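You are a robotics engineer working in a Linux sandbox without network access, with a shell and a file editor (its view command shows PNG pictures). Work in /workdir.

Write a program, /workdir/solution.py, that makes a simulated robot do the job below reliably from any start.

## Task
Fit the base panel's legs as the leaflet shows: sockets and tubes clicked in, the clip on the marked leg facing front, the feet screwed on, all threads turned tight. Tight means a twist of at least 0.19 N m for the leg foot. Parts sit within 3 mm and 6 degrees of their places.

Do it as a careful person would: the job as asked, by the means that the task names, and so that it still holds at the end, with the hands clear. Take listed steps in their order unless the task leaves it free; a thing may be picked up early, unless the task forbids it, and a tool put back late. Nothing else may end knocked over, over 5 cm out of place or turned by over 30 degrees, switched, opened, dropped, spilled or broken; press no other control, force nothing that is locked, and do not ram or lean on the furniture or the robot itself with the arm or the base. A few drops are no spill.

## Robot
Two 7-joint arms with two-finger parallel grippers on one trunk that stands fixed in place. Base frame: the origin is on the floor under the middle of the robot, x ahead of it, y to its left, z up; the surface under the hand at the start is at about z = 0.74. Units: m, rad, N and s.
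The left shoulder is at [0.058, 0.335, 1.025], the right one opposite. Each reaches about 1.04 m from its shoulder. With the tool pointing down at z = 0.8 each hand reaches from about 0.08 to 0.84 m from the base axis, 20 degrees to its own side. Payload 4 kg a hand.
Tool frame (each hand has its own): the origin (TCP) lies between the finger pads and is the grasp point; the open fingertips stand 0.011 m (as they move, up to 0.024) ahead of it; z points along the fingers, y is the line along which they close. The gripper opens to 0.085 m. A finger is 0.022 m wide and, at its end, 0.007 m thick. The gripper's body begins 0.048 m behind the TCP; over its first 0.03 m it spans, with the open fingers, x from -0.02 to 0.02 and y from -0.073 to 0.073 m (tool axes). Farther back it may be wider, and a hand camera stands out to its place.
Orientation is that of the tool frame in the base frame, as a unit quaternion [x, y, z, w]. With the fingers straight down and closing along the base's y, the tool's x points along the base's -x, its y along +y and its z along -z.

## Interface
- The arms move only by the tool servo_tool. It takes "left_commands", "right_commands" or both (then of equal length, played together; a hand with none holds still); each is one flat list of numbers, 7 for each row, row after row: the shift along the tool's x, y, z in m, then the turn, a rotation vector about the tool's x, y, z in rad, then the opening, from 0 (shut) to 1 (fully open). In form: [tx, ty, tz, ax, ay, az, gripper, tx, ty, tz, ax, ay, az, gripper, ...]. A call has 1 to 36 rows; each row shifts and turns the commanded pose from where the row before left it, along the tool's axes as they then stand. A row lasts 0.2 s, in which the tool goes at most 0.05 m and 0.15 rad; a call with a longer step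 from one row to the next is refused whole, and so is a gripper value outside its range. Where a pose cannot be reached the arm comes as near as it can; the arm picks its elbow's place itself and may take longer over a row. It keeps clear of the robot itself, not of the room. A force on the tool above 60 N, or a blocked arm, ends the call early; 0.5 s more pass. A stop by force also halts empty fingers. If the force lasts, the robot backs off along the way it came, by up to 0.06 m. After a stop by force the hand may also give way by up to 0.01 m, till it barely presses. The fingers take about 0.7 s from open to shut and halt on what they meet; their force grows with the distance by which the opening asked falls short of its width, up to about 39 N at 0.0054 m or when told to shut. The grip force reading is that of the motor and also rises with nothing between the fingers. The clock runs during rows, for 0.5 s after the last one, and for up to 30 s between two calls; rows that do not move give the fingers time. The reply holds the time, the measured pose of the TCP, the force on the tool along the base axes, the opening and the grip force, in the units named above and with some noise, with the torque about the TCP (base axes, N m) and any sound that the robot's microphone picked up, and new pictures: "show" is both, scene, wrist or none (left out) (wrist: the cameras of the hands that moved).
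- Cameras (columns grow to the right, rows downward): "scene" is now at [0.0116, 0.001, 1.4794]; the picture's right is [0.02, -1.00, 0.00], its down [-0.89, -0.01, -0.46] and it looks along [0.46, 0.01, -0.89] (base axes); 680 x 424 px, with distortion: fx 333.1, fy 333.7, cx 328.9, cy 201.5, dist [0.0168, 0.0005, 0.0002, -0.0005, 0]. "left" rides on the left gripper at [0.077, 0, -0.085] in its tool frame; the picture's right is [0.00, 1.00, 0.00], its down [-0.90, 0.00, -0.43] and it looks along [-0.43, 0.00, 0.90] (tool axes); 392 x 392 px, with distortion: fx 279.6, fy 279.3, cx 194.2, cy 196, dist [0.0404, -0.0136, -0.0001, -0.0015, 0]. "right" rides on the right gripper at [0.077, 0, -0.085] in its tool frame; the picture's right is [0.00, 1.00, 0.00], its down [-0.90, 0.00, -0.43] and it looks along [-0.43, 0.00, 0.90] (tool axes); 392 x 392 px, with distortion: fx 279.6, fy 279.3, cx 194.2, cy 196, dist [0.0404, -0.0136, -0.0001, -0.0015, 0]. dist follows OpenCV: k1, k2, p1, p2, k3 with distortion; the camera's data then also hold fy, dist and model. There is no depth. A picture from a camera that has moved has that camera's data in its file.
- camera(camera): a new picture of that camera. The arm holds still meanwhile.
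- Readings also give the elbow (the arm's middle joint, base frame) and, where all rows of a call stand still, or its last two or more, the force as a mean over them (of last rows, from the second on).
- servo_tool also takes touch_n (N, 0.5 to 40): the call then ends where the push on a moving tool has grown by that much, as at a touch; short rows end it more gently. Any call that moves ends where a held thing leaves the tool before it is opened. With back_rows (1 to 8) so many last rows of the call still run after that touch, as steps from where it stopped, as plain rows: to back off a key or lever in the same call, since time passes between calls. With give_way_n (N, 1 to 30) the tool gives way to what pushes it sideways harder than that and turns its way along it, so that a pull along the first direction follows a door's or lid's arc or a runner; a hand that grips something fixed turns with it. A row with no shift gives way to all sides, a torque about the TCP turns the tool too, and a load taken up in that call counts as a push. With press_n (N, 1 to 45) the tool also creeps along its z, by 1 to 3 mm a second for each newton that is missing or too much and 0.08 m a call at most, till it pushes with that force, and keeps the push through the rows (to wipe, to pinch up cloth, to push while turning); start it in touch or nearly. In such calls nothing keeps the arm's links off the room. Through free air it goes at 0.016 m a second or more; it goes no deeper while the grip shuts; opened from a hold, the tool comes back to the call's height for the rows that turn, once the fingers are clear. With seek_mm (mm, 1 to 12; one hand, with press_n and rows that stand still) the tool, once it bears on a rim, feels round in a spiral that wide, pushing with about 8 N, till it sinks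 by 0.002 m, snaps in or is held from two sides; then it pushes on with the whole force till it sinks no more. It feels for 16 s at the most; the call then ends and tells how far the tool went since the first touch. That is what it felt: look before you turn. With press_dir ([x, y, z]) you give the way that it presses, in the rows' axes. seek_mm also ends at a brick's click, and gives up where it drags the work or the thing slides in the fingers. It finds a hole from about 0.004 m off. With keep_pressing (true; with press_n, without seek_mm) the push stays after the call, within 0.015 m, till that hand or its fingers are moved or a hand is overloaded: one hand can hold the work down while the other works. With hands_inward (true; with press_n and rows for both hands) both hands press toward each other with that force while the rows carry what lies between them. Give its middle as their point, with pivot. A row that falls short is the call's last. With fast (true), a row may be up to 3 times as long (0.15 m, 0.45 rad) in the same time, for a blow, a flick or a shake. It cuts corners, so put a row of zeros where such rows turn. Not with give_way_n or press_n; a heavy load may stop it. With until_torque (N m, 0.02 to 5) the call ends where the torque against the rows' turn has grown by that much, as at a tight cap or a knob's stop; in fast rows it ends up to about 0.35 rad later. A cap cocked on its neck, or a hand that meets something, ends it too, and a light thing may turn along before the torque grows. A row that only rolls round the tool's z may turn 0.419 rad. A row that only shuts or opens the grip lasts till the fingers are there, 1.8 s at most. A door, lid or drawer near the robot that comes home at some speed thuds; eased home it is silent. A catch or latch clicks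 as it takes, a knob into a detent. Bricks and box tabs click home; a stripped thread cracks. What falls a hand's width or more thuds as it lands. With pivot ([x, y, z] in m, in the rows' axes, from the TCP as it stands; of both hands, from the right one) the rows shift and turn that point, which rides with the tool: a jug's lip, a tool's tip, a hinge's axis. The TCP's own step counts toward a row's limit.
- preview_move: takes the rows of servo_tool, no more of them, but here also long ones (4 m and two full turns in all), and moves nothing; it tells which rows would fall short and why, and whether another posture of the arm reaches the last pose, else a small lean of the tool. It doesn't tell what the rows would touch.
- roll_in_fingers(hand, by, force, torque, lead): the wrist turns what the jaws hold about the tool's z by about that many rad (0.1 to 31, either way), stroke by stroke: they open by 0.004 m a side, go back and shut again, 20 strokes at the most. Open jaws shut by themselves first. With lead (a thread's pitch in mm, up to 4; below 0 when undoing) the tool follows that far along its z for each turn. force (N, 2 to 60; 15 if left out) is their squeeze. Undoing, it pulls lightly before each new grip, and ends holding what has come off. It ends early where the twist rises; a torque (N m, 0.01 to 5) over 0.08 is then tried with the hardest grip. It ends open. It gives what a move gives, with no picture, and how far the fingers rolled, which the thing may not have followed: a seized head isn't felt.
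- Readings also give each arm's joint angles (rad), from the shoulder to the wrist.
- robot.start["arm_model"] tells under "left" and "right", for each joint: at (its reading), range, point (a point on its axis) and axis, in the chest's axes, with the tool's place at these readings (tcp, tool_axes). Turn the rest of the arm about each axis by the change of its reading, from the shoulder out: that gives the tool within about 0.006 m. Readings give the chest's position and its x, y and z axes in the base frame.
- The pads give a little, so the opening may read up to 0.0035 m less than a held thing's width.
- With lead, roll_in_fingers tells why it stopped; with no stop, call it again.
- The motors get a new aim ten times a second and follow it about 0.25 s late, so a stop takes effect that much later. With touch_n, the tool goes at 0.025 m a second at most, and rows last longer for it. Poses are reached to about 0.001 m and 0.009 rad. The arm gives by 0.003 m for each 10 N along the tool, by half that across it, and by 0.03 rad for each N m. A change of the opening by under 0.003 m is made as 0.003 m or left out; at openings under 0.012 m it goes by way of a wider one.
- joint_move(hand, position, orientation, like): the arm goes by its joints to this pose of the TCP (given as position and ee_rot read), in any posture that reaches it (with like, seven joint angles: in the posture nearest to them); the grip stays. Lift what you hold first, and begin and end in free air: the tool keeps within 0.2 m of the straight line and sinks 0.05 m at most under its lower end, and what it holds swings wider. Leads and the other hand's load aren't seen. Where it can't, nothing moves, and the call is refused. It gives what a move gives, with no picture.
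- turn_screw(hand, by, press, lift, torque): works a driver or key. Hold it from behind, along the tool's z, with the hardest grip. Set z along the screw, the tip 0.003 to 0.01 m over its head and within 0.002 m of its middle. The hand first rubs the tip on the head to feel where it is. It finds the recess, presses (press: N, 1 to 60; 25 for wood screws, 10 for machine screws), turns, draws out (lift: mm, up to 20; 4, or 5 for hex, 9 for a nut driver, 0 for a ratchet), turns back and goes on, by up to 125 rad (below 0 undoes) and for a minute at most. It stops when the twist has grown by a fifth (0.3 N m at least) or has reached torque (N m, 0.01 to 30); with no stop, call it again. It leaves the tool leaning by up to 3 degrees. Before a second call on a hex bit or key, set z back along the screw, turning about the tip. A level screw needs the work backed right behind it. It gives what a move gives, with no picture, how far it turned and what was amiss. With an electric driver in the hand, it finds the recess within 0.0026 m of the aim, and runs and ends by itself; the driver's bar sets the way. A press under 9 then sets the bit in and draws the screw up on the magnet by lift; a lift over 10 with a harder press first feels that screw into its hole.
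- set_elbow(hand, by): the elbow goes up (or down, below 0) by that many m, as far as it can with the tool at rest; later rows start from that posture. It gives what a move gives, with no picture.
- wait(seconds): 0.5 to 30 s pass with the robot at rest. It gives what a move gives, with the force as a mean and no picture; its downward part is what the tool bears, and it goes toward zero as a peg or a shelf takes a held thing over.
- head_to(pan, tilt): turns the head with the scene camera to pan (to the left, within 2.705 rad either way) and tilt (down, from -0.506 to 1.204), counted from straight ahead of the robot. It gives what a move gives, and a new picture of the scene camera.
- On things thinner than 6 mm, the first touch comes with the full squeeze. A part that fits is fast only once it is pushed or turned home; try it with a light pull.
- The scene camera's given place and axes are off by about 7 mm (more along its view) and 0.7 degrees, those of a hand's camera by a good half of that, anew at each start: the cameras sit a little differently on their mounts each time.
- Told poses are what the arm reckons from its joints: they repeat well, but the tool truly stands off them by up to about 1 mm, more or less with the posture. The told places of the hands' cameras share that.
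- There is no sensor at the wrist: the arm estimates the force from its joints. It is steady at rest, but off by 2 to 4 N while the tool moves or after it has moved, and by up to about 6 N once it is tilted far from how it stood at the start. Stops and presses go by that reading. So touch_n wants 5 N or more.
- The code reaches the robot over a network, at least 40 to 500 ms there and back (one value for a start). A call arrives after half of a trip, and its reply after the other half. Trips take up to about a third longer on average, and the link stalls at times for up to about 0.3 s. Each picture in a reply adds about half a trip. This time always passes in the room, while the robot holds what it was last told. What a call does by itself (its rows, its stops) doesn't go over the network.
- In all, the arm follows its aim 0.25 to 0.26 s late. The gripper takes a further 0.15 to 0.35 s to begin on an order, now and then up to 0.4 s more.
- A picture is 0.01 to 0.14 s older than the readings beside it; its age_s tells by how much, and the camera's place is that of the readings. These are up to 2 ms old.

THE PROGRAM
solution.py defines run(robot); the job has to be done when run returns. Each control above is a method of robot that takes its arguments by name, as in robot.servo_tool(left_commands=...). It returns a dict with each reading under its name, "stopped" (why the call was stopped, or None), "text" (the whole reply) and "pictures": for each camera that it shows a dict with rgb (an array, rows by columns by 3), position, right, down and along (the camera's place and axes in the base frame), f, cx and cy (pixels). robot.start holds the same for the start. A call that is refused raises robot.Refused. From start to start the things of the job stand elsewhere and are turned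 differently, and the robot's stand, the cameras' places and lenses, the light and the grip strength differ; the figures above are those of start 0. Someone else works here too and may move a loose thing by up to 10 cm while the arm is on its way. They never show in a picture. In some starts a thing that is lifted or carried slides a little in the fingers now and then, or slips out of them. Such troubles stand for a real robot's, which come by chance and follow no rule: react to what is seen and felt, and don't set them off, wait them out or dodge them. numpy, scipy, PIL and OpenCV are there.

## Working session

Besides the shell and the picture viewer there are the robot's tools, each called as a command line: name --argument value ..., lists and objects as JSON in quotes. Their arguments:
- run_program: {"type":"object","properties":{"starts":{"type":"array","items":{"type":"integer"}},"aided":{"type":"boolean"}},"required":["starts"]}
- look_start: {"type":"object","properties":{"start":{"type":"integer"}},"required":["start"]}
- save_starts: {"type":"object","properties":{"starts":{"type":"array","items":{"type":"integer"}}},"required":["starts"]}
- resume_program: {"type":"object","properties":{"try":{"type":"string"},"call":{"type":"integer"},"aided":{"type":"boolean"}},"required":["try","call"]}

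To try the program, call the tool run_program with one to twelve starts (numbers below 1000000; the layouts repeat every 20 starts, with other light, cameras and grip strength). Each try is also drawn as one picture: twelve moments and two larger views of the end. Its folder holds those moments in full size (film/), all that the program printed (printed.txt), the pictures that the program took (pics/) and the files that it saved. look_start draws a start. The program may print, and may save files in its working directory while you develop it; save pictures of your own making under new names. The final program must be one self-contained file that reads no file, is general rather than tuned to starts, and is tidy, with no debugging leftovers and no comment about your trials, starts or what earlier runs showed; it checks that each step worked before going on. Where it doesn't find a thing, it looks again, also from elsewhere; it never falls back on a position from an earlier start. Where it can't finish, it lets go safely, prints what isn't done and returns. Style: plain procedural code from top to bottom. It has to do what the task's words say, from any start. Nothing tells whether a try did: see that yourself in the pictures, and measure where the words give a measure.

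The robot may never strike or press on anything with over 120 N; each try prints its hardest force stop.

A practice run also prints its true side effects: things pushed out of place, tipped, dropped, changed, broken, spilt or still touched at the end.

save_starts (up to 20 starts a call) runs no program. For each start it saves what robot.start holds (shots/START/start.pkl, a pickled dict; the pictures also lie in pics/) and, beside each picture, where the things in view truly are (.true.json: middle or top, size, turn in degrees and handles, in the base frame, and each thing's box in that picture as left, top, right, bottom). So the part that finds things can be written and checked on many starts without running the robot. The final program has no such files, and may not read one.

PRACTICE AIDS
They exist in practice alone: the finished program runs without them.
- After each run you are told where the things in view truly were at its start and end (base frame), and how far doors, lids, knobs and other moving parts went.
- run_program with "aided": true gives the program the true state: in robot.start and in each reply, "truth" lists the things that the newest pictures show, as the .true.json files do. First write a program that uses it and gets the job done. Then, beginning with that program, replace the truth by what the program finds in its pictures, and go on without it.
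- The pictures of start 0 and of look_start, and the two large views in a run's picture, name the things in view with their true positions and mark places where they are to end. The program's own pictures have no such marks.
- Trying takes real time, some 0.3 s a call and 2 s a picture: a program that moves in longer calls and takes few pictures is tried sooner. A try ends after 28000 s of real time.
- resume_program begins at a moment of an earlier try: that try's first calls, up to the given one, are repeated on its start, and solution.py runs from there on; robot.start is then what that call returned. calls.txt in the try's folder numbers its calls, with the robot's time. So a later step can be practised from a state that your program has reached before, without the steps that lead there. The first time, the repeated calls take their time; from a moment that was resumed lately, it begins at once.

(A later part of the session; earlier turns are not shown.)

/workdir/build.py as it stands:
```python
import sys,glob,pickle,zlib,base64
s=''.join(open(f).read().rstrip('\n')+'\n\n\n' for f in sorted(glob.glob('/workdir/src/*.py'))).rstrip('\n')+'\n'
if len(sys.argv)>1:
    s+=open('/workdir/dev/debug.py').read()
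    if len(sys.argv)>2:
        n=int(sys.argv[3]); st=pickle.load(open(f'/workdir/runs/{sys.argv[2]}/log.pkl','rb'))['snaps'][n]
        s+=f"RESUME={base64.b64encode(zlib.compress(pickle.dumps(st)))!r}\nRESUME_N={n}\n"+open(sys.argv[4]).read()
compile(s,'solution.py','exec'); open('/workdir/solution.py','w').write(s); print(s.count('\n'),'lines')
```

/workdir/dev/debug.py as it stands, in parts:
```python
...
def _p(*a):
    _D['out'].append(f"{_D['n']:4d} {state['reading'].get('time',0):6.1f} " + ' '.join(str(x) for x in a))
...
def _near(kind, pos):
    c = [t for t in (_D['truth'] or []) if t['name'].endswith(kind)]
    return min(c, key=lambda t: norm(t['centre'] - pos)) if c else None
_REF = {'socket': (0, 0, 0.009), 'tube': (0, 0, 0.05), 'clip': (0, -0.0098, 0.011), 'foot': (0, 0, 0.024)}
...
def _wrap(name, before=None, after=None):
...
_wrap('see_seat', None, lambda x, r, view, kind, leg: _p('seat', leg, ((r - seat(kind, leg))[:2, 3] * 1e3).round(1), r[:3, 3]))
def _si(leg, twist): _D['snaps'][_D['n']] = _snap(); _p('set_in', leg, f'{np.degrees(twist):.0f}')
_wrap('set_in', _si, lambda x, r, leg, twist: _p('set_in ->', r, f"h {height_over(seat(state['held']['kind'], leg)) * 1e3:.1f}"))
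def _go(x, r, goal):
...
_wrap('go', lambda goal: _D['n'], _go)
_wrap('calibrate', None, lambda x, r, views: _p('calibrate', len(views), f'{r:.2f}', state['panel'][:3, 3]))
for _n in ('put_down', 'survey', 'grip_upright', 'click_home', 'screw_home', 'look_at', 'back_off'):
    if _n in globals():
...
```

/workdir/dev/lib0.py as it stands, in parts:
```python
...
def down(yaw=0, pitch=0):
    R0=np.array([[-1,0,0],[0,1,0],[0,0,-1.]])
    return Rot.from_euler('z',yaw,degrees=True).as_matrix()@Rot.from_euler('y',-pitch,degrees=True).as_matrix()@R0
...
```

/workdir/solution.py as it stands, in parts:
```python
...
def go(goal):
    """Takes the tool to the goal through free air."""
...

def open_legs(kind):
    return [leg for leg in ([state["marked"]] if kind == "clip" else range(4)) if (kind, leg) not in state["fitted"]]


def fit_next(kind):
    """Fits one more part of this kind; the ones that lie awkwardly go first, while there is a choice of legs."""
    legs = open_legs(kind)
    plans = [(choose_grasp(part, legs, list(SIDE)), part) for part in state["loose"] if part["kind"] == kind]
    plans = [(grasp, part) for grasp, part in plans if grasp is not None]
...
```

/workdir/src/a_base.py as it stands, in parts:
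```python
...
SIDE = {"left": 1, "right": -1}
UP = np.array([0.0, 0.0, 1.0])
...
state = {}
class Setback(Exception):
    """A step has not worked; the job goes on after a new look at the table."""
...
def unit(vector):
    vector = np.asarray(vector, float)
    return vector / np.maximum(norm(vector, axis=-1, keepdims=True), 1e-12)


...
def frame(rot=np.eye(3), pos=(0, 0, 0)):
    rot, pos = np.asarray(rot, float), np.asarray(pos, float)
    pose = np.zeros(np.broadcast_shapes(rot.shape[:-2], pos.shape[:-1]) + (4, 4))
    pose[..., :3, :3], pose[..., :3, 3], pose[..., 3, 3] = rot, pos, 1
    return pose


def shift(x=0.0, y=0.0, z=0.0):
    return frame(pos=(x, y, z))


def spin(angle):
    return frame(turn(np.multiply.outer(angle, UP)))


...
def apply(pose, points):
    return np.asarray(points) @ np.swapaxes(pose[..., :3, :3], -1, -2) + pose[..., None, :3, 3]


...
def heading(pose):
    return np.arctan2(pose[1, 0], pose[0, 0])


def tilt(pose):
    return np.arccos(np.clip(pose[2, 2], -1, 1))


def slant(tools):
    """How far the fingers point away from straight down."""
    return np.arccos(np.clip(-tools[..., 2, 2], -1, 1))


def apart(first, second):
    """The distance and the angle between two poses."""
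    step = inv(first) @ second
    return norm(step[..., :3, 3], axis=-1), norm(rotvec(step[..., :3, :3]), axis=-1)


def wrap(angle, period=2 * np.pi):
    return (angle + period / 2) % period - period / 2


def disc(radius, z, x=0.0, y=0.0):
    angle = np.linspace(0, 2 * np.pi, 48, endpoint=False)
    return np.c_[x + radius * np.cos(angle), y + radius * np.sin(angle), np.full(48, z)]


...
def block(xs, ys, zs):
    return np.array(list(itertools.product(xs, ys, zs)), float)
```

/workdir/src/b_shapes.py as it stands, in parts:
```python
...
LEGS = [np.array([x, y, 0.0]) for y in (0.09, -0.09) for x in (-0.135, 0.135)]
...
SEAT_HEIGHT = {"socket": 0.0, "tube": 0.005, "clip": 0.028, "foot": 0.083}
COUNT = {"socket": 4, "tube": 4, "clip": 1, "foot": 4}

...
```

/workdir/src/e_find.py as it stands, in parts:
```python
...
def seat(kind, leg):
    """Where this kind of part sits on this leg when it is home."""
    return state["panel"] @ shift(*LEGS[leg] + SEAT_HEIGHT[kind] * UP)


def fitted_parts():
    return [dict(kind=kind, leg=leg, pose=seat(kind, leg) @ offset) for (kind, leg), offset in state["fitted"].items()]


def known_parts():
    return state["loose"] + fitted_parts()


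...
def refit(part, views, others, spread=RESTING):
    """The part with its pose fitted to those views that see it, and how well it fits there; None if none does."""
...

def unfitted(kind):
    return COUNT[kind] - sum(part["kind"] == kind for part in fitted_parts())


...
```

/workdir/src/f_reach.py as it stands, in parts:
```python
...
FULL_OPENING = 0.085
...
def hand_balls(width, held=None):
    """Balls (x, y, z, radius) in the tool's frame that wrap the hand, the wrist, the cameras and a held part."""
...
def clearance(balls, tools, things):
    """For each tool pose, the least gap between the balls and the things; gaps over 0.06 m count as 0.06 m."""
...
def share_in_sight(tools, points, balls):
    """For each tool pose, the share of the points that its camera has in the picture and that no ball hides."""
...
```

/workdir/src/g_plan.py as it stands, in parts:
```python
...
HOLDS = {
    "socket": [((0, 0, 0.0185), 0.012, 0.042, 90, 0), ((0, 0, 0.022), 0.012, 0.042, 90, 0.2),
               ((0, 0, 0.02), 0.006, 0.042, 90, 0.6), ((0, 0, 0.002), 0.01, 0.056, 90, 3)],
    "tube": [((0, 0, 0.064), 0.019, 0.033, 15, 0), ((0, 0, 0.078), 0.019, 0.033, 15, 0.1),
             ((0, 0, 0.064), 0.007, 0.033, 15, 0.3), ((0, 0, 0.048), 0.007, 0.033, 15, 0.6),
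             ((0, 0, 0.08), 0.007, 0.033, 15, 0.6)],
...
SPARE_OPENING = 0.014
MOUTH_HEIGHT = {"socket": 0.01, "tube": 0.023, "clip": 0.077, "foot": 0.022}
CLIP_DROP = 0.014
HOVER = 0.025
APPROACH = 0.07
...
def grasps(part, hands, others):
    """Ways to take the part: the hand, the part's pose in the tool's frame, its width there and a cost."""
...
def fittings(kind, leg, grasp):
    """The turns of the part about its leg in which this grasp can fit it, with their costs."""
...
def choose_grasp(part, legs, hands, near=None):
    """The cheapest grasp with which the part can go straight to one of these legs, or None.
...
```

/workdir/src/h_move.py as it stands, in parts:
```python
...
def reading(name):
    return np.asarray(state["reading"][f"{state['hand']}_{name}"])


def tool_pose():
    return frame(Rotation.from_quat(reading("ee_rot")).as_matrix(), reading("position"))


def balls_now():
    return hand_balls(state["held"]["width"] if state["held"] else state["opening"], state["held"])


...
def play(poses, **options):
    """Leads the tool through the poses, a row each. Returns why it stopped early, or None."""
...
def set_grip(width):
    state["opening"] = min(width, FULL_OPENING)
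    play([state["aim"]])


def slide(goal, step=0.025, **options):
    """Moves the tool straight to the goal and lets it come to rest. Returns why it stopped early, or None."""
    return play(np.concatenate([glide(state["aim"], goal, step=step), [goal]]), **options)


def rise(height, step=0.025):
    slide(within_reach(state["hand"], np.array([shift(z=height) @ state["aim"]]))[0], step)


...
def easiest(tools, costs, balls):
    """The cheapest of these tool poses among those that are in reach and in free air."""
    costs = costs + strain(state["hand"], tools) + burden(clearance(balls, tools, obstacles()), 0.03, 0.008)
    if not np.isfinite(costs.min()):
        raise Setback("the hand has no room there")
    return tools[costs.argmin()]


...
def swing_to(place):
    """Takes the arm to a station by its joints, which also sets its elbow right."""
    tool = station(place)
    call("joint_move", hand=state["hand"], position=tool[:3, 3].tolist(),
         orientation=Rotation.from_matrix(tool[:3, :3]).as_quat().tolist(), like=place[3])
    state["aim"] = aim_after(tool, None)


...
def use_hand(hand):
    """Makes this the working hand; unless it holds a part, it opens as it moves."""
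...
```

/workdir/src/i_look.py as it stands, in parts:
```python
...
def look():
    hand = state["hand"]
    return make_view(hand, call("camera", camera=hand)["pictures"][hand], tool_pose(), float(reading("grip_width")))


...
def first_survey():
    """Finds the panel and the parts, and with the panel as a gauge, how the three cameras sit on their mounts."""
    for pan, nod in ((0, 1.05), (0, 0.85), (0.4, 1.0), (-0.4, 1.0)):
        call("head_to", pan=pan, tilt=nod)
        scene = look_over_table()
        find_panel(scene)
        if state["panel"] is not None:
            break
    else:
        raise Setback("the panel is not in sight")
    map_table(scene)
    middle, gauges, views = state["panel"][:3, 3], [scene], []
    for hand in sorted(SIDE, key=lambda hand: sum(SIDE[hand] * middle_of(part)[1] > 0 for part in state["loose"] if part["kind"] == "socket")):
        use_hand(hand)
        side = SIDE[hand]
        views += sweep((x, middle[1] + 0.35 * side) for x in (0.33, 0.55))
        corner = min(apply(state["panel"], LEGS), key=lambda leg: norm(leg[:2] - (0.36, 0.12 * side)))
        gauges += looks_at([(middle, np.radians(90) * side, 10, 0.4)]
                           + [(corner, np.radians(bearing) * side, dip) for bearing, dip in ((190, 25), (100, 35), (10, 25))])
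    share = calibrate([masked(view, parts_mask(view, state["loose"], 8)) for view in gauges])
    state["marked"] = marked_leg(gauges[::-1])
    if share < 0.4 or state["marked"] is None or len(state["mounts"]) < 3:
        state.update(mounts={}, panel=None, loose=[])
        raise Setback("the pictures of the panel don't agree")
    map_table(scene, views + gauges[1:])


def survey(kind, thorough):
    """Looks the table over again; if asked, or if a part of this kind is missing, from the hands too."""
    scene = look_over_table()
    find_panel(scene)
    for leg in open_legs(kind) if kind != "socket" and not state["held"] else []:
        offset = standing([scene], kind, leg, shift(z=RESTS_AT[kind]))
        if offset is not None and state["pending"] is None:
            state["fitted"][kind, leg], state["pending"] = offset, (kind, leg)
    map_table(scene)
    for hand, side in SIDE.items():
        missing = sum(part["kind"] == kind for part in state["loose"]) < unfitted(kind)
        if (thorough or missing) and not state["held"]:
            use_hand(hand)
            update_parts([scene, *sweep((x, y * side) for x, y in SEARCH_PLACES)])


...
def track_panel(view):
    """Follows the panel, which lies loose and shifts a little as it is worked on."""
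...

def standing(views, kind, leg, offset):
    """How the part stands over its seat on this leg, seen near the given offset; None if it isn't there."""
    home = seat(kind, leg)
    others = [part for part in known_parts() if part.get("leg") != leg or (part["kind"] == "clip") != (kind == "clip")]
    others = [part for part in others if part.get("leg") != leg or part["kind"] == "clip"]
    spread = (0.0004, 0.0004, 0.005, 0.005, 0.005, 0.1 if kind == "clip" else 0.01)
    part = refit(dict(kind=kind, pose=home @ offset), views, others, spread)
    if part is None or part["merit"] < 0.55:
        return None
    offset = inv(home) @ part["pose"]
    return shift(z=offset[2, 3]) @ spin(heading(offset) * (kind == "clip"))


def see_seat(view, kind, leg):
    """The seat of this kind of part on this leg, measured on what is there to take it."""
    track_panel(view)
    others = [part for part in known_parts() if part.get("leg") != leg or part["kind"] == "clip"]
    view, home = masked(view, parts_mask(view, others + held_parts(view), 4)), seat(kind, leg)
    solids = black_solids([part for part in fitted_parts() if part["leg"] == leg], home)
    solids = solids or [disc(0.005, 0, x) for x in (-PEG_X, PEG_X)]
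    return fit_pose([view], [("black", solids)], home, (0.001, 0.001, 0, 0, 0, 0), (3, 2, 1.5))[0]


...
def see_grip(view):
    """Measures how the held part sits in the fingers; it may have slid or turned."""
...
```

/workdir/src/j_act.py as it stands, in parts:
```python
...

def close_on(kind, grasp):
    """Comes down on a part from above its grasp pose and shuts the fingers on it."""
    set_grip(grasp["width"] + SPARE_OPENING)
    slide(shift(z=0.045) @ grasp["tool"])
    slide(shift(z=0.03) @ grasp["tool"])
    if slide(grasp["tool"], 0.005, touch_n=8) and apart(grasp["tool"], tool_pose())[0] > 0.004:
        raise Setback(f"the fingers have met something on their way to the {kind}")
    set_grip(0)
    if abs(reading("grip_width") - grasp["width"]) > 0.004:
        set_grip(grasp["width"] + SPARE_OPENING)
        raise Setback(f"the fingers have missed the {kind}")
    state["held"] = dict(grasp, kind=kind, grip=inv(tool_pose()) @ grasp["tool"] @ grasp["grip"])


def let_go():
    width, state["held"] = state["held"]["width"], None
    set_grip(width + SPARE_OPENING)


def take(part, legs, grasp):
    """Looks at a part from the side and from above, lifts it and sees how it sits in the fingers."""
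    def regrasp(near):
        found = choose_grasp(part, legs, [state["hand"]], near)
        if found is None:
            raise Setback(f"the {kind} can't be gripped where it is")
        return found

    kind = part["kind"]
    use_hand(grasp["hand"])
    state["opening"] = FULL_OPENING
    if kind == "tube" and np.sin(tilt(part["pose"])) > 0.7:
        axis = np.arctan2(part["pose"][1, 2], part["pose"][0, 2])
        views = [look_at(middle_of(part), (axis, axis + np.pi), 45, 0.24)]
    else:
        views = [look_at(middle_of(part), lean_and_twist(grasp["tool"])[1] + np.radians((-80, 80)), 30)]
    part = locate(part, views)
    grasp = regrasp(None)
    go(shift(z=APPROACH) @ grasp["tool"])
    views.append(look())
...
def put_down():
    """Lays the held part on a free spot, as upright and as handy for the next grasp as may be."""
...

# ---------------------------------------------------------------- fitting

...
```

```bash
cd /workdir; python - <<'EOF'
p='/workdir/src/i_look.py'; s=open(p).read()
a=s.index('def standing('); b=s.index('def see_seat(')
s=s[:a]+'''def standing(view, kind, leg):
    """The offset from its seat in which this kind of part stands on this leg, or None if the view shows none."""
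    home, offset = seat(kind, leg), state["fitted"].get((kind, leg), shift(z=ENTRY_HEIGHT[kind]))
    bare = (kind, "socket") if kind == "clip" else (kind,)
    others = [part for part in known_parts() if part.get("leg") != leg or part["kind"] not in bare]
    spread = (0.0004, 0.0004, 0.005, 0.005, 0.005, 0.1 if kind == "clip" else 0.01)
    part = refit(dict(kind=kind, pose=home @ offset), [view], others, spread)
    if part is None or part["merit"] < 0.55:
        return None
    offset = inv(home) @ part["pose"]
    return shift(z=offset[2, 3]) @ spin(heading(offset) * (kind == "clip"))


'''+s[b:]
s=s.replace('''        offset = standing([scene], kind, leg, shift(z=RESTS_AT[kind]))
''','''        offset = standing(scene, kind, leg)
''')
open(p,'w').write(s)

p='/workdir/src/b_shapes.py'; s=open(p).read()
s=s.replace('''COUNT = {''','''ENTRY_HEIGHT = {"socket": 0.002, "tube": 0.002, "clip": 0.0, "foot": 0.016}  # over the seat, till it is made fast
THREAD_LEAD = 0.004 / (2 * np.pi)
COUNT = {''')
open(p,'w').write(s)

p='/workdir/src/e_find.py'; s=open(p).read()
s=s.replace('''def unfitted(kind):
    return COUNT[kind] - sum(part["kind"] == kind for part in fitted_parts())
''','''def open_legs(kind):
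    legs = [state["marked"]] if kind == "clip" else range(len(LEGS))
    return [leg for leg in legs if (kind, leg) not in state["fitted"]]


def unfitted(kind):
    return len(open_legs(kind))
''')
open(p,'w').write(s)

p='/workdir/src/g_plan.py'; s=open(p).read()
s=s.replace('CLIP_DROP = 0.014','CLIP_DROP = 0.016')
open(p,'w').write(s)

p='/workdir/src/j_act.py'; s=open(p).read()
a=s.index('# ---------------------------------------------------------------- fitting')
head=s[:a]
head=head.replace('''    set_grip(0)
    if abs(reading("grip_width") - grasp["width"]) > 0.004:
        set_grip(grasp["width"] + SPARE_OPENING)
        raise Setback(f"the fingers have missed the {kind}")
    state["held"] = dict(grasp, kind=kind, grip=inv(tool_pose()) @ grasp["tool"] @ grasp["grip"])
''','''    shut_on(dict(grasp, kind=kind))
    state["held"]["grip"] = inv(tool_pose()) @ grasp["tool"] @ grasp["grip"]
''')
head=head.replace('''def close_on(kind, grasp):''','''def shut_on(held):
    set_grip(0)
    if abs(reading("grip_width") - held["width"]) > 0.004:
        set_grip(held["width"] + SPARE_OPENING)
        raise Setback(f"the fingers have missed the {held['kind']}")
    state["held"] = held


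def close_on(kind, grasp):''')
head=head.replace('''    use_hand(grasp["hand"])
    state["opening"] = FULL_OPENING
''','''    use_hand(grasp["hand"])
''')
s=head+'''# ---------------------------------------------------------------- setting parts on their legs

# How far above its seat a part may seem to stand when it has found its way in.
ENTERED = {"socket": 0.006, "tube": 0.012, "clip": 0.05, "foot": 0.019}


def height_over(home):
    return (tool_pose() @ state["held"]["grip"])[2, 3] - home[2, 3]


def press(force, rows, **options):
    """Pushes the held part straight down with this force."""
    play([state["aim"]] * rows, press_n=force, press_dir=(state["aim"][:3, :3].T @ -UP).tolist(), **options)


def hover(leg, twist):
    """Brings the held part above and beside its leg, to where the hand's camera sees past it."""
    kind = state["held"]["kind"]
    mouth = shift(z=MOUTH_HEIGHT[kind]) @ seat(kind, leg)
    tool = mouth @ spin(twist) @ inv(state["held"]["grip"])
    ahead = unit(tool[:3, 0] * (1, 1, 0))
    offsets = block((-0.05, -0.03, 0, 0.04), (0, -0.05, 0.05), (0.03, 0.05, 0.08, 0.12))
    tools = frame(pos=offsets @ [ahead, np.cross(UP, ahead), UP]) @ tool
    marks = np.vstack([apply(mouth, disc(0.022, 0)), apply(seat("socket", leg), disc(0.035, 0))])[::3]
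    go(easiest(tools, 8 * norm(offsets, axis=1) - 4 * share_in_sight(tools, marks, balls_now()), balls_now()))


def set_in(leg, twist, feel_round):
    """Lowers the held part onto its leg, turned by the twist. Returns whether it has found its way in."""
    def is_in():
        return state["clicked"] or height_over(home) < ENTERED[kind]

    held = state["held"]
    kind, mouth = held["kind"], MOUTH_HEIGHT[held["kind"]]
    hover(leg, twist)
    view = look()
    see_grip(view)
    home = see_seat(view, kind, leg)
    tool = home @ spin(twist) @ inv(held["grip"])
    go(shift(z=mouth + 0.016) @ tool)
    slide(shift(z=mouth + 0.005) @ tool)
    state["clicked"] = False
    lowest = shift(z=CLIP_DROP if kind == "clip" else -0.003) @ tool
    slide(lowest, 0.003, touch_n=7)
    if not is_in():
        press(12, 6)
    if not is_in():
        see_grip(look())
    if not is_in() and feel_round:
        press(12, 6, seek_mm=3)
    if kind == "clip" and CLIP_DROP + 0.002 < height_over(home) < mouth - 0.004:
        slide(shift(z=lowest[2, 3] - state["aim"][2, 3]) @ state["aim"], 0.003, touch_n=7)
    if is_in():
        return True
    rise(mouth + HOVER - height_over(home), 0.01)
    return False


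def place(legs):
    """Sets the held part on the handiest of these legs, or puts it down if it can't go to any as it is held."""
    held = state["held"]
    kind = held["kind"]
    for attempt in range(5):
        if kind == "socket" and attempt in (2, 4):
            held["grip"] = held["grip"] @ spin(np.pi / 2)
        cost, leg, twist = min((cost + 0.5 * (leg != held["leg"]), leg, twist)
                               for leg in legs for twist, cost in zip(*fittings(kind, leg, held)))
        if held["leg"] is None or not np.isfinite(cost):
            put_down()
            return
        held["leg"] = leg
        if set_in(leg, twist, feel_round=attempt > 0):
            state["fitted"][kind, leg], state["pending"] = shift(z=ENTRY_HEIGHT[kind]), (kind, leg)
            return
    raise Setback(f"the {kind} does not go in")


def see_standing(view, kind, leg):
    """The offset from its seat in which the part stands on this leg. One that is gone counts as loose again."""
    offset = standing(view, kind, leg)
    if offset is None:
        del state["fitted"][kind, leg]
        state["pending"] = None
        raise Setback(f"the {kind} is not on its leg")
    return offset


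def grip_standing(kind, leg):
    """Takes hold of the part that stands on this leg; of any but the clip with the fingers straight down."""
    part = dict(kind=kind, pose=seat(kind, leg) @ state["fitted"][kind, leg])
    others = [other for other in known_parts() if (other["kind"], other.get("leg")) != (kind, leg)]
    options = [grasp for grasp in grasps(part, SIDE, others)
               if grasp["width"] == HOLDS[kind][0][2] and (kind == "clip" or slant(grasp["tool"]) < 0.02)]
    if not options:
        raise Setback(f"the {kind} can't be gripped on its leg")
    grasp = min(options, key=lambda grasp: grasp["cost"] + (grasp["hand"] != state["hand"])
                + 0.05 * apart(state["aim"], grasp["tool"])[1])
    use_hand(grasp["hand"])
    go(shift(z=APPROACH) @ grasp["tool"])
    view = look()
    home = see_seat(view, kind, leg)
    offset = see_standing(view, kind, leg)
    if kind == "clip" or abs(offset - state["fitted"][kind, leg])[2, 3] > 0.003:
        state["fitted"][kind, leg] = offset
    close_on(kind, dict(grasp, tool=home @ state["fitted"][kind, leg] @ inv(grasp["grip"])))


# ---------------------------------------------------------------- making parts fast

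TIGHT = 0.35  # N m, with room over the leaflet's 0.19 for the error of the reading
SLOW_TURN = 2.6  # the last part of the thread, in rad, is turned slowly


def click_home():
    """Presses the held part down, harder and harder, till it is heard to click."""
    for force in (30, 45):
        if not state["clicked"]:
            press(force, 10)
    if not state["clicked"]:
        slide(shift(z=-0.003) @ state["aim"], 0.001)
    press(3, 10)
    if not state["clicked"]:
        raise Setback(f"the {state['held']['kind']} has not clicked in")


def wrist_roll():
    return SIDE[state["hand"]] * reading("joint angles")[6]


def roll_room(direction, limit):
    """How far the hand can roll about the leg till its wrist is at this limit or the furniture is in the way."""
    angles = np.arange(0, 1.08 * (limit - direction * wrist_roll()), 0.05)
    blocked = clearance(hand_balls(FULL_OPENING), state["aim"] @ spin(direction * angles), state["furniture"]) < 0.008
    return max(angles[~np.maximum.accumulate(blocked)], default=0.0)


def roll(angle, step, **options):
    """Rolls the tool clockwise, following the thread if it holds the foot. Returns why it stopped early, or None."""
    angles = np.linspace(0, angle, int(abs(angle) / step) + 2)[1:]
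    lead = np.outer(angles * THREAD_LEAD * bool(state["held"]), UP)
    return play(state["aim"] @ spin(angles) @ frame(pos=lead), **options)


def feels_tight(idle):
    """Turns on in tiny steps and tells whether the twist stays well over its idle reading."""
    twists = [0.0, 0.0]
    for _ in range(7):
        play([state["aim"] @ spin(0.012)])
        twists.append(reading("moment")[2] - idle)
        if twists[-1] > 2 * TIGHT or min(twists[-3:]) > TIGHT:
            return True
    return False


def screw_home(leg):
    """Turns the held foot in, stroke by stroke and slowly at the end, till it is tight."""
    held, idle = state["held"], [reading("moment")[2]]
    to_go = state["fitted"]["foot", leg][2, 3] / THREAD_LEAD
    for _ in range(60):
        fast = to_go > SLOW_TURN + 0.1
        limit = 2.3 if fast else 1.7
        if roll_room(1, limit) < (1.0 if fast else 0.3):
            let_go()
            roll(-roll_room(-1, limit), 0.4)
            shut_on(held)
        angle, before = min(roll_room(1, limit), to_go - SLOW_TURN if fast else 0.3), wrist_roll()
        stopped = roll(angle, 0.14 if fast else 0.04, until_torque=0.9 if fast else 0.5)
        to_go -= wrist_roll() - before if stopped else angle
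        state["fitted"]["foot", leg] = shift(z=max(to_go, 0) * THREAD_LEAD)
        if (stopped or reading("moment")[2] - np.median(idle) > TIGHT) and feels_tight(np.median(idle)):
            if to_go < 2 * np.pi:
                return
            roll(before - wrist_roll() - 0.3, 0.1)
            raise Setback("the foot has jammed in its thread")
        idle.append(reading("moment")[2])
    raise Setback("the foot has not come tight")


def make_fast(kind, leg):
    """Brings the part that stands on this leg home, lets go of it and looks at the result."""
    askew = {"clip": np.inf, "foot": 0.05}.get(kind, 0.25)
    if state["held"] and slant(state["aim"]) > askew and not state["clicked"]:
        let_go()
        rise(APPROACH)
    if not state["held"]:
        grip_standing(kind, leg)
    if kind == "foot":
        screw_home(leg)
    elif kind == "clip":
        grip = state["held"]["grip"]
        slide(state["aim"] @ grip @ inv(state["fitted"][kind, leg]) @ inv(grip), 0.002, touch_n=7)
    else:
        click_home()
    state["fitted"][kind, leg] = np.eye(4)
    state["pending"] = (kind, leg) if kind == "clip" else None
    let_go()
    rise(APPROACH + 0.02)
    view = look()
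    track_panel(view)
    offset = see_standing(view, kind, leg) if kind == "clip" else standing(view, kind, leg)
    if kind in ("clip", "foot") and offset is not None and (offset[2, 3] > 0.004 or abs(heading(offset)) > 0.07):
        state["fitted"][kind, leg], state["pending"] = offset, (kind, leg)
        raise Setback(f"the {kind} is not home")
    state["pending"] = None
'''
open(p,'w').write(s)
EOF
cat > src/z_run.py <<'EOF'
# ---------------------------------------------------------------- the job

def fit_next(kind):
    """Takes one more part of this kind to a leg; those that lie awkwardly go first, while there is a choice of legs."""
    legs = open_legs(kind)
    plans = [(choose_grasp(part, legs, list(SIDE)), part) for part in state["loose"] if part["kind"] == kind]
    plans = [(grasp["total"] - 6 * (grasp["leg"] is not None and tilt(part["pose"]) > 0.5), grasp, part)
             for grasp, part in plans if grasp is not None]
    if not plans:
        raise Setback(f"no {kind} is in sight and in reach")
    _, grasp, part = min(plans, key=lambda plan: plan[0])
    state["failed"].append(grasp["tool"])
    take(part, legs, grasp)
    state["failed"].pop()
    place(legs)


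def back_off():
    """Gets the working hand clear after a setback; a part that stands on its leg is left there."""
    if state["hand"]:
        if state["held"] and state["pending"]:
            let_go()
        elif not state["held"] and state["opening"] == 0:
            set_grip(0.065)
        rise(APPROACH if state["aim"][2, 3] < SAFE_HEIGHT - APPROACH else 0)


def empty_hand():
    if state["held"]:
        use_hand(state["held"]["hand"])
        put_down()


def undone():
    """The kinds of the parts that are not yet fast, in the leaflet's order."""
    return [kind for kind in COUNT for _ in range(unfitted(kind) + (kind in (state["pending"] or ())))]


def run(robot):
    state.update(robot=robot, reading=dict(robot.start), chest=np.array(robot.start["chest position"]), table=0.74,
                 mounts={}, casts={}, panel=None, top=None, marked=None, furniture=[], boards=[], loose=[],
                 fitted={}, pending=None, failed=[], hand=None, held=None, opening=FULL_OPENING, clicked=False)
    for hand in SIDE:
        state["hand"] = hand
        state["aim"] = tool_pose()
        slide(shift(-0.08, 0, SAFE_HEIGHT - state["aim"][2, 3]) @ state["aim"])
        swing_to(PARKED)
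    state["hand"] = None

    setbacks, upset = 0, False
    for _ in range(70):
        if not undone() or setbacks > 6:
            break
        kind = undone()[0]
        try:
            if upset:
                back_off()
            if state["marked"] is None:
                first_survey()
            elif upset:
                survey(kind, thorough=setbacks % 3 == 2)
                empty_hand()
            upset = False
            if state["pending"] is None:
                fit_next(kind)
            if state["pending"] is not None:
                make_fast(*state["pending"])
                setbacks = 0
        except Setback as setback:
            print(f"Setback: {setback}.")
            setbacks, upset = setbacks + 1, True

    for step in (back_off, empty_hand, park):
        with suppress(Setback):
            step()
    missing = ", ".join(f"{undone().count(kind)} x {kind}" for kind in COUNT if kind in undone())
    print(f"Not fitted: {missing}." if missing else "All sockets, tubes, the clip and the feet are fitted.")
EOF
python - <<'EOF'
p='/workdir/src/i_look.py'; s=open(p).read()
s=s.replace('''        state.update(mounts={}, panel=None, loose=[])
''','''        state.update(mounts={}, marked=None, loose=[])
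''')
open(p,'w').write(s)
p='/workdir/dev/debug.py'; s=open(p).read()
s=s.replace("def _si(leg, twist):","def _si(leg, twist, feel_round):").replace("lambda x, r, leg, twist: _p('set_in ->'","lambda x, r, leg, twist, feel_round: _p('set_in ->'")
s=s.replace("'grip_upright', 'click_home'","'grip_standing', 'make_fast', 'click_home'")
s=s.replace("_wrap('calibrate',","""def _st(x, r, view, kind, leg):
    t = _near(kind, apply(seat(kind, leg), [_REF[kind]])[0]); P = _near('panel', state['panel'][:3, 3])
    _p('standing', kind, leg, view['name'], None if r is None else f"z {r[2, 3] * 1e3:.1f} yaw {np.degrees(heading(r)):.1f}", *(('true z', round(t['centre'][2], 4), 'yaw', np.round(np.degrees(wrap(np.radians(t['yaw'] - P['yaw']))), 1)) if t and P else ()))
_wrap('standing', None, _st)
_wrap('feels_tight', None, lambda x, r, idle: _p('feels_tight', r, f"idle {idle:.2f} M {reading('moment')[2]:.2f}", {k: round(v[2, 3] / THREAD_LEAD, 1) for k, v in state['fitted'].items() if v[2, 3]}))
_wrap('hover', None, lambda x, r, leg, twist: _p('hover', f"slant {np.degrees(slant(state['aim'])):.0f}", ((tool_pose() @ state['held']['grip'])[:3, 3] - seat(state['held']['kind'], leg)[:3, 3]).round(3)))
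_wrap('calibrate',""")
open(p,'w').write(s)
EOF
python build.py d; grep -n "state\[\"top\"\]" src/*.py
```

```text
1846 lines
src/e_find.py:69:        if abs(norm(b - a) - BOARD_PITCH) < 0.007 and covers(state["top"], a) and not covers(panel_box(), a):
src/e_find.py:234:               and covers(state["top"], middle_of(guess)) and all(norm((middle_of(guess) - middle_of(part))[:2]) > 0.028 for part in known_parts())]
src/e_find.py:251:            if kinds and not taken[pixel[::-1]] and covers(state["top"], unproject(top, pixel, state["table"] + 0.025)):
src/g_plan.py:85:    level = [all(covers(state["top"], edge) and covers(panel_box(), edge) == covers(panel_box(), spot)
src/i_look.py:59:    state["top"], cartons = find_table(scene)
```

```bash
cd /workdir; python - <<'EOF'
p='/workdir/src/j_act.py'; s=open(p).read()
s=s.replace('''    state["pending"] = (kind, leg) if kind == "clip" else None
''','''    state.update(pending=(kind, leg) if kind == "clip" else None, clicked=False)
''')
open(p,'w').write(s)
EOF
python build.py d
```

```text
1846 lines
```

run_program --starts '[0,1,2,3]' --aided true

```text
start 0: the program ran to its end; ended at 1287 s after 571 calls; force stops 0; side effects: none; picture: runs/015_start0/film.png
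truly, at the start (base frame, m): unit base panel middle [0.384, 0.072, 0.749], turned -86.0 degrees; leg clip middle [0.534, 0.505, 0.751], turned -115.0 degrees; leg socket middle [0.301, 0.47, 0.761], turned -115.0 degrees; leg tube middle [0.549, 0.351, 0.79], turned -97.0 degrees; leg foot middle [0.302, -0.178, 0.767], turned -90.0 degrees; leg socket middle [0.266, 0.393, 0.761], turned -115.0 degrees; leg tube middle [0.49, -0.204, 0.756], turned -145.0 degrees; leg foot middle [0.37, -0.377, 0.764], turned -56.0 degrees; leg socket middle [0.379, 0.434, 0.761], turned -115.0 degrees; leg tube middle [0.503, 0.415, 0.756], turned 176.0 degrees; leg foot middle [0.245, -0.331, 0.764], turned -104.0 degrees; leg socket middle [0.343, 0.357, 0.761], turned -115.0 degrees; leg tube middle [0.485, -0.347, 0.756], turned 102.0 degrees; leg foot middle [0.387, -0.263, 0.767], turned -90.0 degrees; leaflet middle [0.68, 0.058, 0.873], turned -96.0 degrees; foot board middle [0.345, -0.22, 0.752], turned -90.0 degrees
truly, at the end (base frame, m): unit base panel middle [0.384, 0.073, 0.749], turned -85.0 degrees; leg clip middle [0.274, 0.2, 0.797], turned -86.0 degrees; leg socket middle [0.305, -0.068, 0.767], turned 95.0 degrees; leg tube middle [0.305, -0.068, 0.813], turned 102.0 degrees; leg foot middle [0.463, 0.215, 0.865], turned 115.0 degrees; leg socket middle [0.283, 0.201, 0.767], turned 94.0 degrees; leg tube middle [0.463, 0.215, 0.813], turned 57.0 degrees; leg foot middle [0.305, -0.068, 0.865], turned 73.0 degrees; leg socket middle [0.463, 0.215, 0.767], turned -85.0 degrees; leg tube middle [0.283, 0.201, 0.813], turned 98.0 degrees; leg foot middle [0.283, 0.201, 0.865], turned -161.0 degrees; leg socket middle [0.484, -0.054, 0.767], turned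 -85.0 degrees; leg tube middle [0.484, -0.054, 0.813], turned -140.0 degrees; leg foot middle [0.484, -0.054, 0.865], turned 119.0 degrees; socket board middle [0.322, 0.413, 0.746], turned -115.0 degrees
All sockets, tubes, the clip and the feet are fitted.
fitted 13 t 1286.5 calls 571

start 1: the program ran to its end; ended at 1282 s after 540 calls; force stops 0; side effects: none; picture: runs/015_start1/film.png
truly, at the start (base frame, m): unit base panel middle [0.464, 0.072, 0.749], turned -86.0 degrees; leg clip middle [0.515, 0.351, 0.751], turned 90.0 degrees; leg socket middle [0.323, 0.438, 0.761], turned -81.0 degrees; leg tube middle [0.617, 0.309, 0.79], turned -117.0 degrees; leg foot middle [0.278, -0.216, 0.759], turned 88.0 degrees; leg socket middle [0.336, 0.354, 0.761], turned -81.0 degrees; leg tube middle [0.561, -0.216, 0.79], turned -100.0 degrees; leg foot middle [0.679, -0.276, 0.764], turned -77.0 degrees; leg socket middle [0.407, 0.451, 0.761], turned -81.0 degrees; leg tube middle [0.638, 0.378, 0.756], turned -15.0 degrees; leg foot middle [0.457, -0.355, 0.764], turned -31.0 degrees; leg socket middle [0.42, 0.367, 0.761], turned -81.0 degrees; leg tube middle [0.605, -0.302, 0.756], turned 31.0 degrees; leg foot middle [0.306, -0.375, 0.764], turned 12.0 degrees; foot board middle [0.395, -0.22, 0.752], turned -90.0 degrees; socket board middle [0.371, 0.403, 0.746], turned -81.0 degrees
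truly, at the end (base frame, m): unit base panel middle [0.465, 0.07, 0.749], turned -87.0 degrees; leg clip middle [0.358, 0.2, 0.797], turned -87.0 degrees; leg socket middle [0.368, 0.2, 0.767], turned -87.0 degrees; leg tube middle [0.547, 0.21, 0.813], turned 156.0 degrees; leg foot middle [0.562, -0.06, 0.865], turned 148.0 degrees; leg socket middle [0.383, -0.07, 0.767], turned -87.0 degrees; leg tube middle [0.368, 0.2, 0.813], turned 33.0 degrees; leg foot middle [0.368, 0.2, 0.865], turned 48.0 degrees; leg socket middle [0.547, 0.21, 0.767], turned -87.0 degrees; leg tube middle [0.383, -0.07, 0.813], turned -120.0 degrees; leg foot middle [0.383, -0.07, 0.865], turned 93.0 degrees; leg socket middle [0.562, -0.06, 0.767], turned -87.0 degrees; leg tube middle [0.562, -0.06, 0.813], turned -57.0 degrees; leg foot middle [0.547, 0.21, 0.865], turned 21.0 degrees; socket board middle [0.371, 0.403, 0.746], turned -81.0 degrees
Setback: the clip is not home.
Setback: the fingers have missed the foot.
All sockets, tubes, the clip and the feet are fitted.
fitted 13 t 1282.2 calls 540

start 2: the program ran to its end; ended at 1451 s after 550 calls; force stops 0; side effects: none; picture: runs/015_start2/film.png
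truly, at the start (base frame, m): unit base panel middle [0.426, 0.036, 0.749], turned -93.0 degrees; leg clip middle [0.555, 0.45, 0.751], turned -58.0 degrees; leg socket middle [0.273, 0.371, 0.761], turned -73.0 degrees; leg tube middle [0.576, 0.292, 0.79], turned -81.0 degrees; leg foot middle [0.263, -0.222, 0.767], turned -91.0 degrees; leg socket middle [0.298, 0.29, 0.761], turned -73.0 degrees; leg tube middle [0.502, -0.251, 0.79], turned -78.0 degrees; leg foot middle [0.299, -0.428, 0.764], turned -88.0 degrees; leg socket middle [0.354, 0.396, 0.761], turned -73.0 degrees; leg tube middle [0.46, 0.33, 0.756], turned 89.0 degrees; leg foot middle [0.348, -0.223, 0.767], turned -91.0 degrees; leg socket middle [0.379, 0.315, 0.761], turned -73.0 degrees; leg tube middle [0.618, -0.259, 0.756], turned -10.0 degrees; leg foot middle [0.496, -0.38, 0.764], turned -85.0 degrees; socket board middle [0.326, 0.343, 0.746], turned -73.0 degrees; leaflet middle [0.715, 0.052, 0.873], turned -88.0 degrees
truly, at the end (base frame, m): unit base panel middle [0.424, 0.035, 0.749], turned -96.0 degrees; leg clip middle [0.338, 0.178, 0.797], turned -95.0 degrees; leg socket middle [0.348, 0.178, 0.767], turned -96.0 degrees; leg tube middle [0.348, 0.178, 0.813], turned -144.0 degrees; leg foot middle [0.527, 0.16, 0.865], turned -105.0 degrees; leg socket middle [0.527, 0.16, 0.767], turned 84.0 degrees; leg tube middle [0.32, -0.091, 0.813], turned 126.0 degrees; leg foot middle [0.348, 0.178, 0.865], turned 22.0 degrees; leg socket middle [0.32, -0.091, 0.767], turned 84.0 degrees; leg tube middle [0.499, -0.109, 0.813], turned -141.0 degrees; leg foot middle [0.32, -0.091, 0.865], turned -167.0 degrees; leg socket middle [0.499, -0.109, 0.767], turned -96.0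 degrees; leg tube middle [0.527, 0.16, 0.813], turned 117.0 degrees; leg foot middle [0.499, -0.109, 0.865], turned 106.0 degrees; socket board middle [0.326, 0.343, 0.746], turned -73.0 degrees
Setback: the socket has slipped out of the fingers.
Setback: the tube is not where it was.
Setback: the clip is not home.
Setback: no foot is in sight and in reach.
All sockets, tubes, the clip and the feet are fitted.
fitted 13 t 1450.8 calls 550

start 3: the program ran to its end; ended at 1088 s after 479 calls; force stops 0; side effects: none; picture: runs/015_start3/film.png
truly, at the start (base frame, m): unit base panel middle [0.365, -0.087, 0.749], turned -87.0 degrees; leg clip middle [0.582, 0.33, 0.751], turned -89.0 degrees; leg socket middle [0.279, 0.264, 0.761], turned -71.0 degrees; leg tube middle [0.484, 0.177, 0.79], turned -75.0 degrees; leg foot middle [0.388, -0.548, 0.764], turned 145.0 degrees; leg socket middle [0.307, 0.184, 0.761], turned -71.0 degrees; leg tube middle [0.59, -0.256, 0.79], turned -123.0 degrees; leg foot middle [0.486, -0.439, 0.764], turned 80.0 degrees; leg socket middle [0.359, 0.292, 0.761], turned -71.0 degrees; leg tube middle [0.488, 0.247, 0.79], turned -82.0 degrees; leg foot middle [0.388, -0.327, 0.767], turned -90.0 degrees; leg socket middle [0.387, 0.211, 0.761], turned -71.0 degrees; leg tube middle [0.558, -0.337, 0.756], turned -2.0 degrees; leg foot middle [0.388, -0.412, 0.767], turned -90.0 degrees; leaflet middle [0.709, 0.025, 0.873], turned -105.0 degrees; socket board middle [0.333, 0.238, 0.746], turned -71.0 degrees
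truly, at the end (base frame, m): unit base panel middle [0.364, -0.084, 0.749], turned -89.0 degrees; leg clip middle [0.262, 0.049, 0.797], turned -91.0 degrees; leg socket middle [0.272, 0.049, 0.767], turned -89.0 degrees; leg tube middle [0.272, 0.049, 0.813], turned 49.0 degrees; leg foot middle [0.456, -0.218, 0.865], turned 54.0 degrees; leg socket middle [0.452, 0.052, 0.767], turned 91.0 degrees; leg tube middle [0.452, 0.052, 0.813], turned 150.0 degrees; leg foot middle [0.272, 0.049, 0.865], turned -157.0 degrees; leg socket middle [0.456, -0.218, 0.767], turned -89.0 degrees; leg tube middle [0.276, -0.221, 0.813], turned -10.0 degrees; leg foot middle [0.452, 0.052, 0.865], turned 25.0 degrees; leg socket middle [0.276, -0.221, 0.767], turned 91.0 degrees; leg tube middle [0.456, -0.218, 0.813], turned -92.0 degrees; leg foot middle [0.276, -0.221, 0.865], turned 110.0 degrees; foot board middle [0.345, -0.37, 0.752], turned -90.0 degrees
All sockets, tubes, the clip and the feet are fitted.
fitted 13 t 1088.1 calls 479
```

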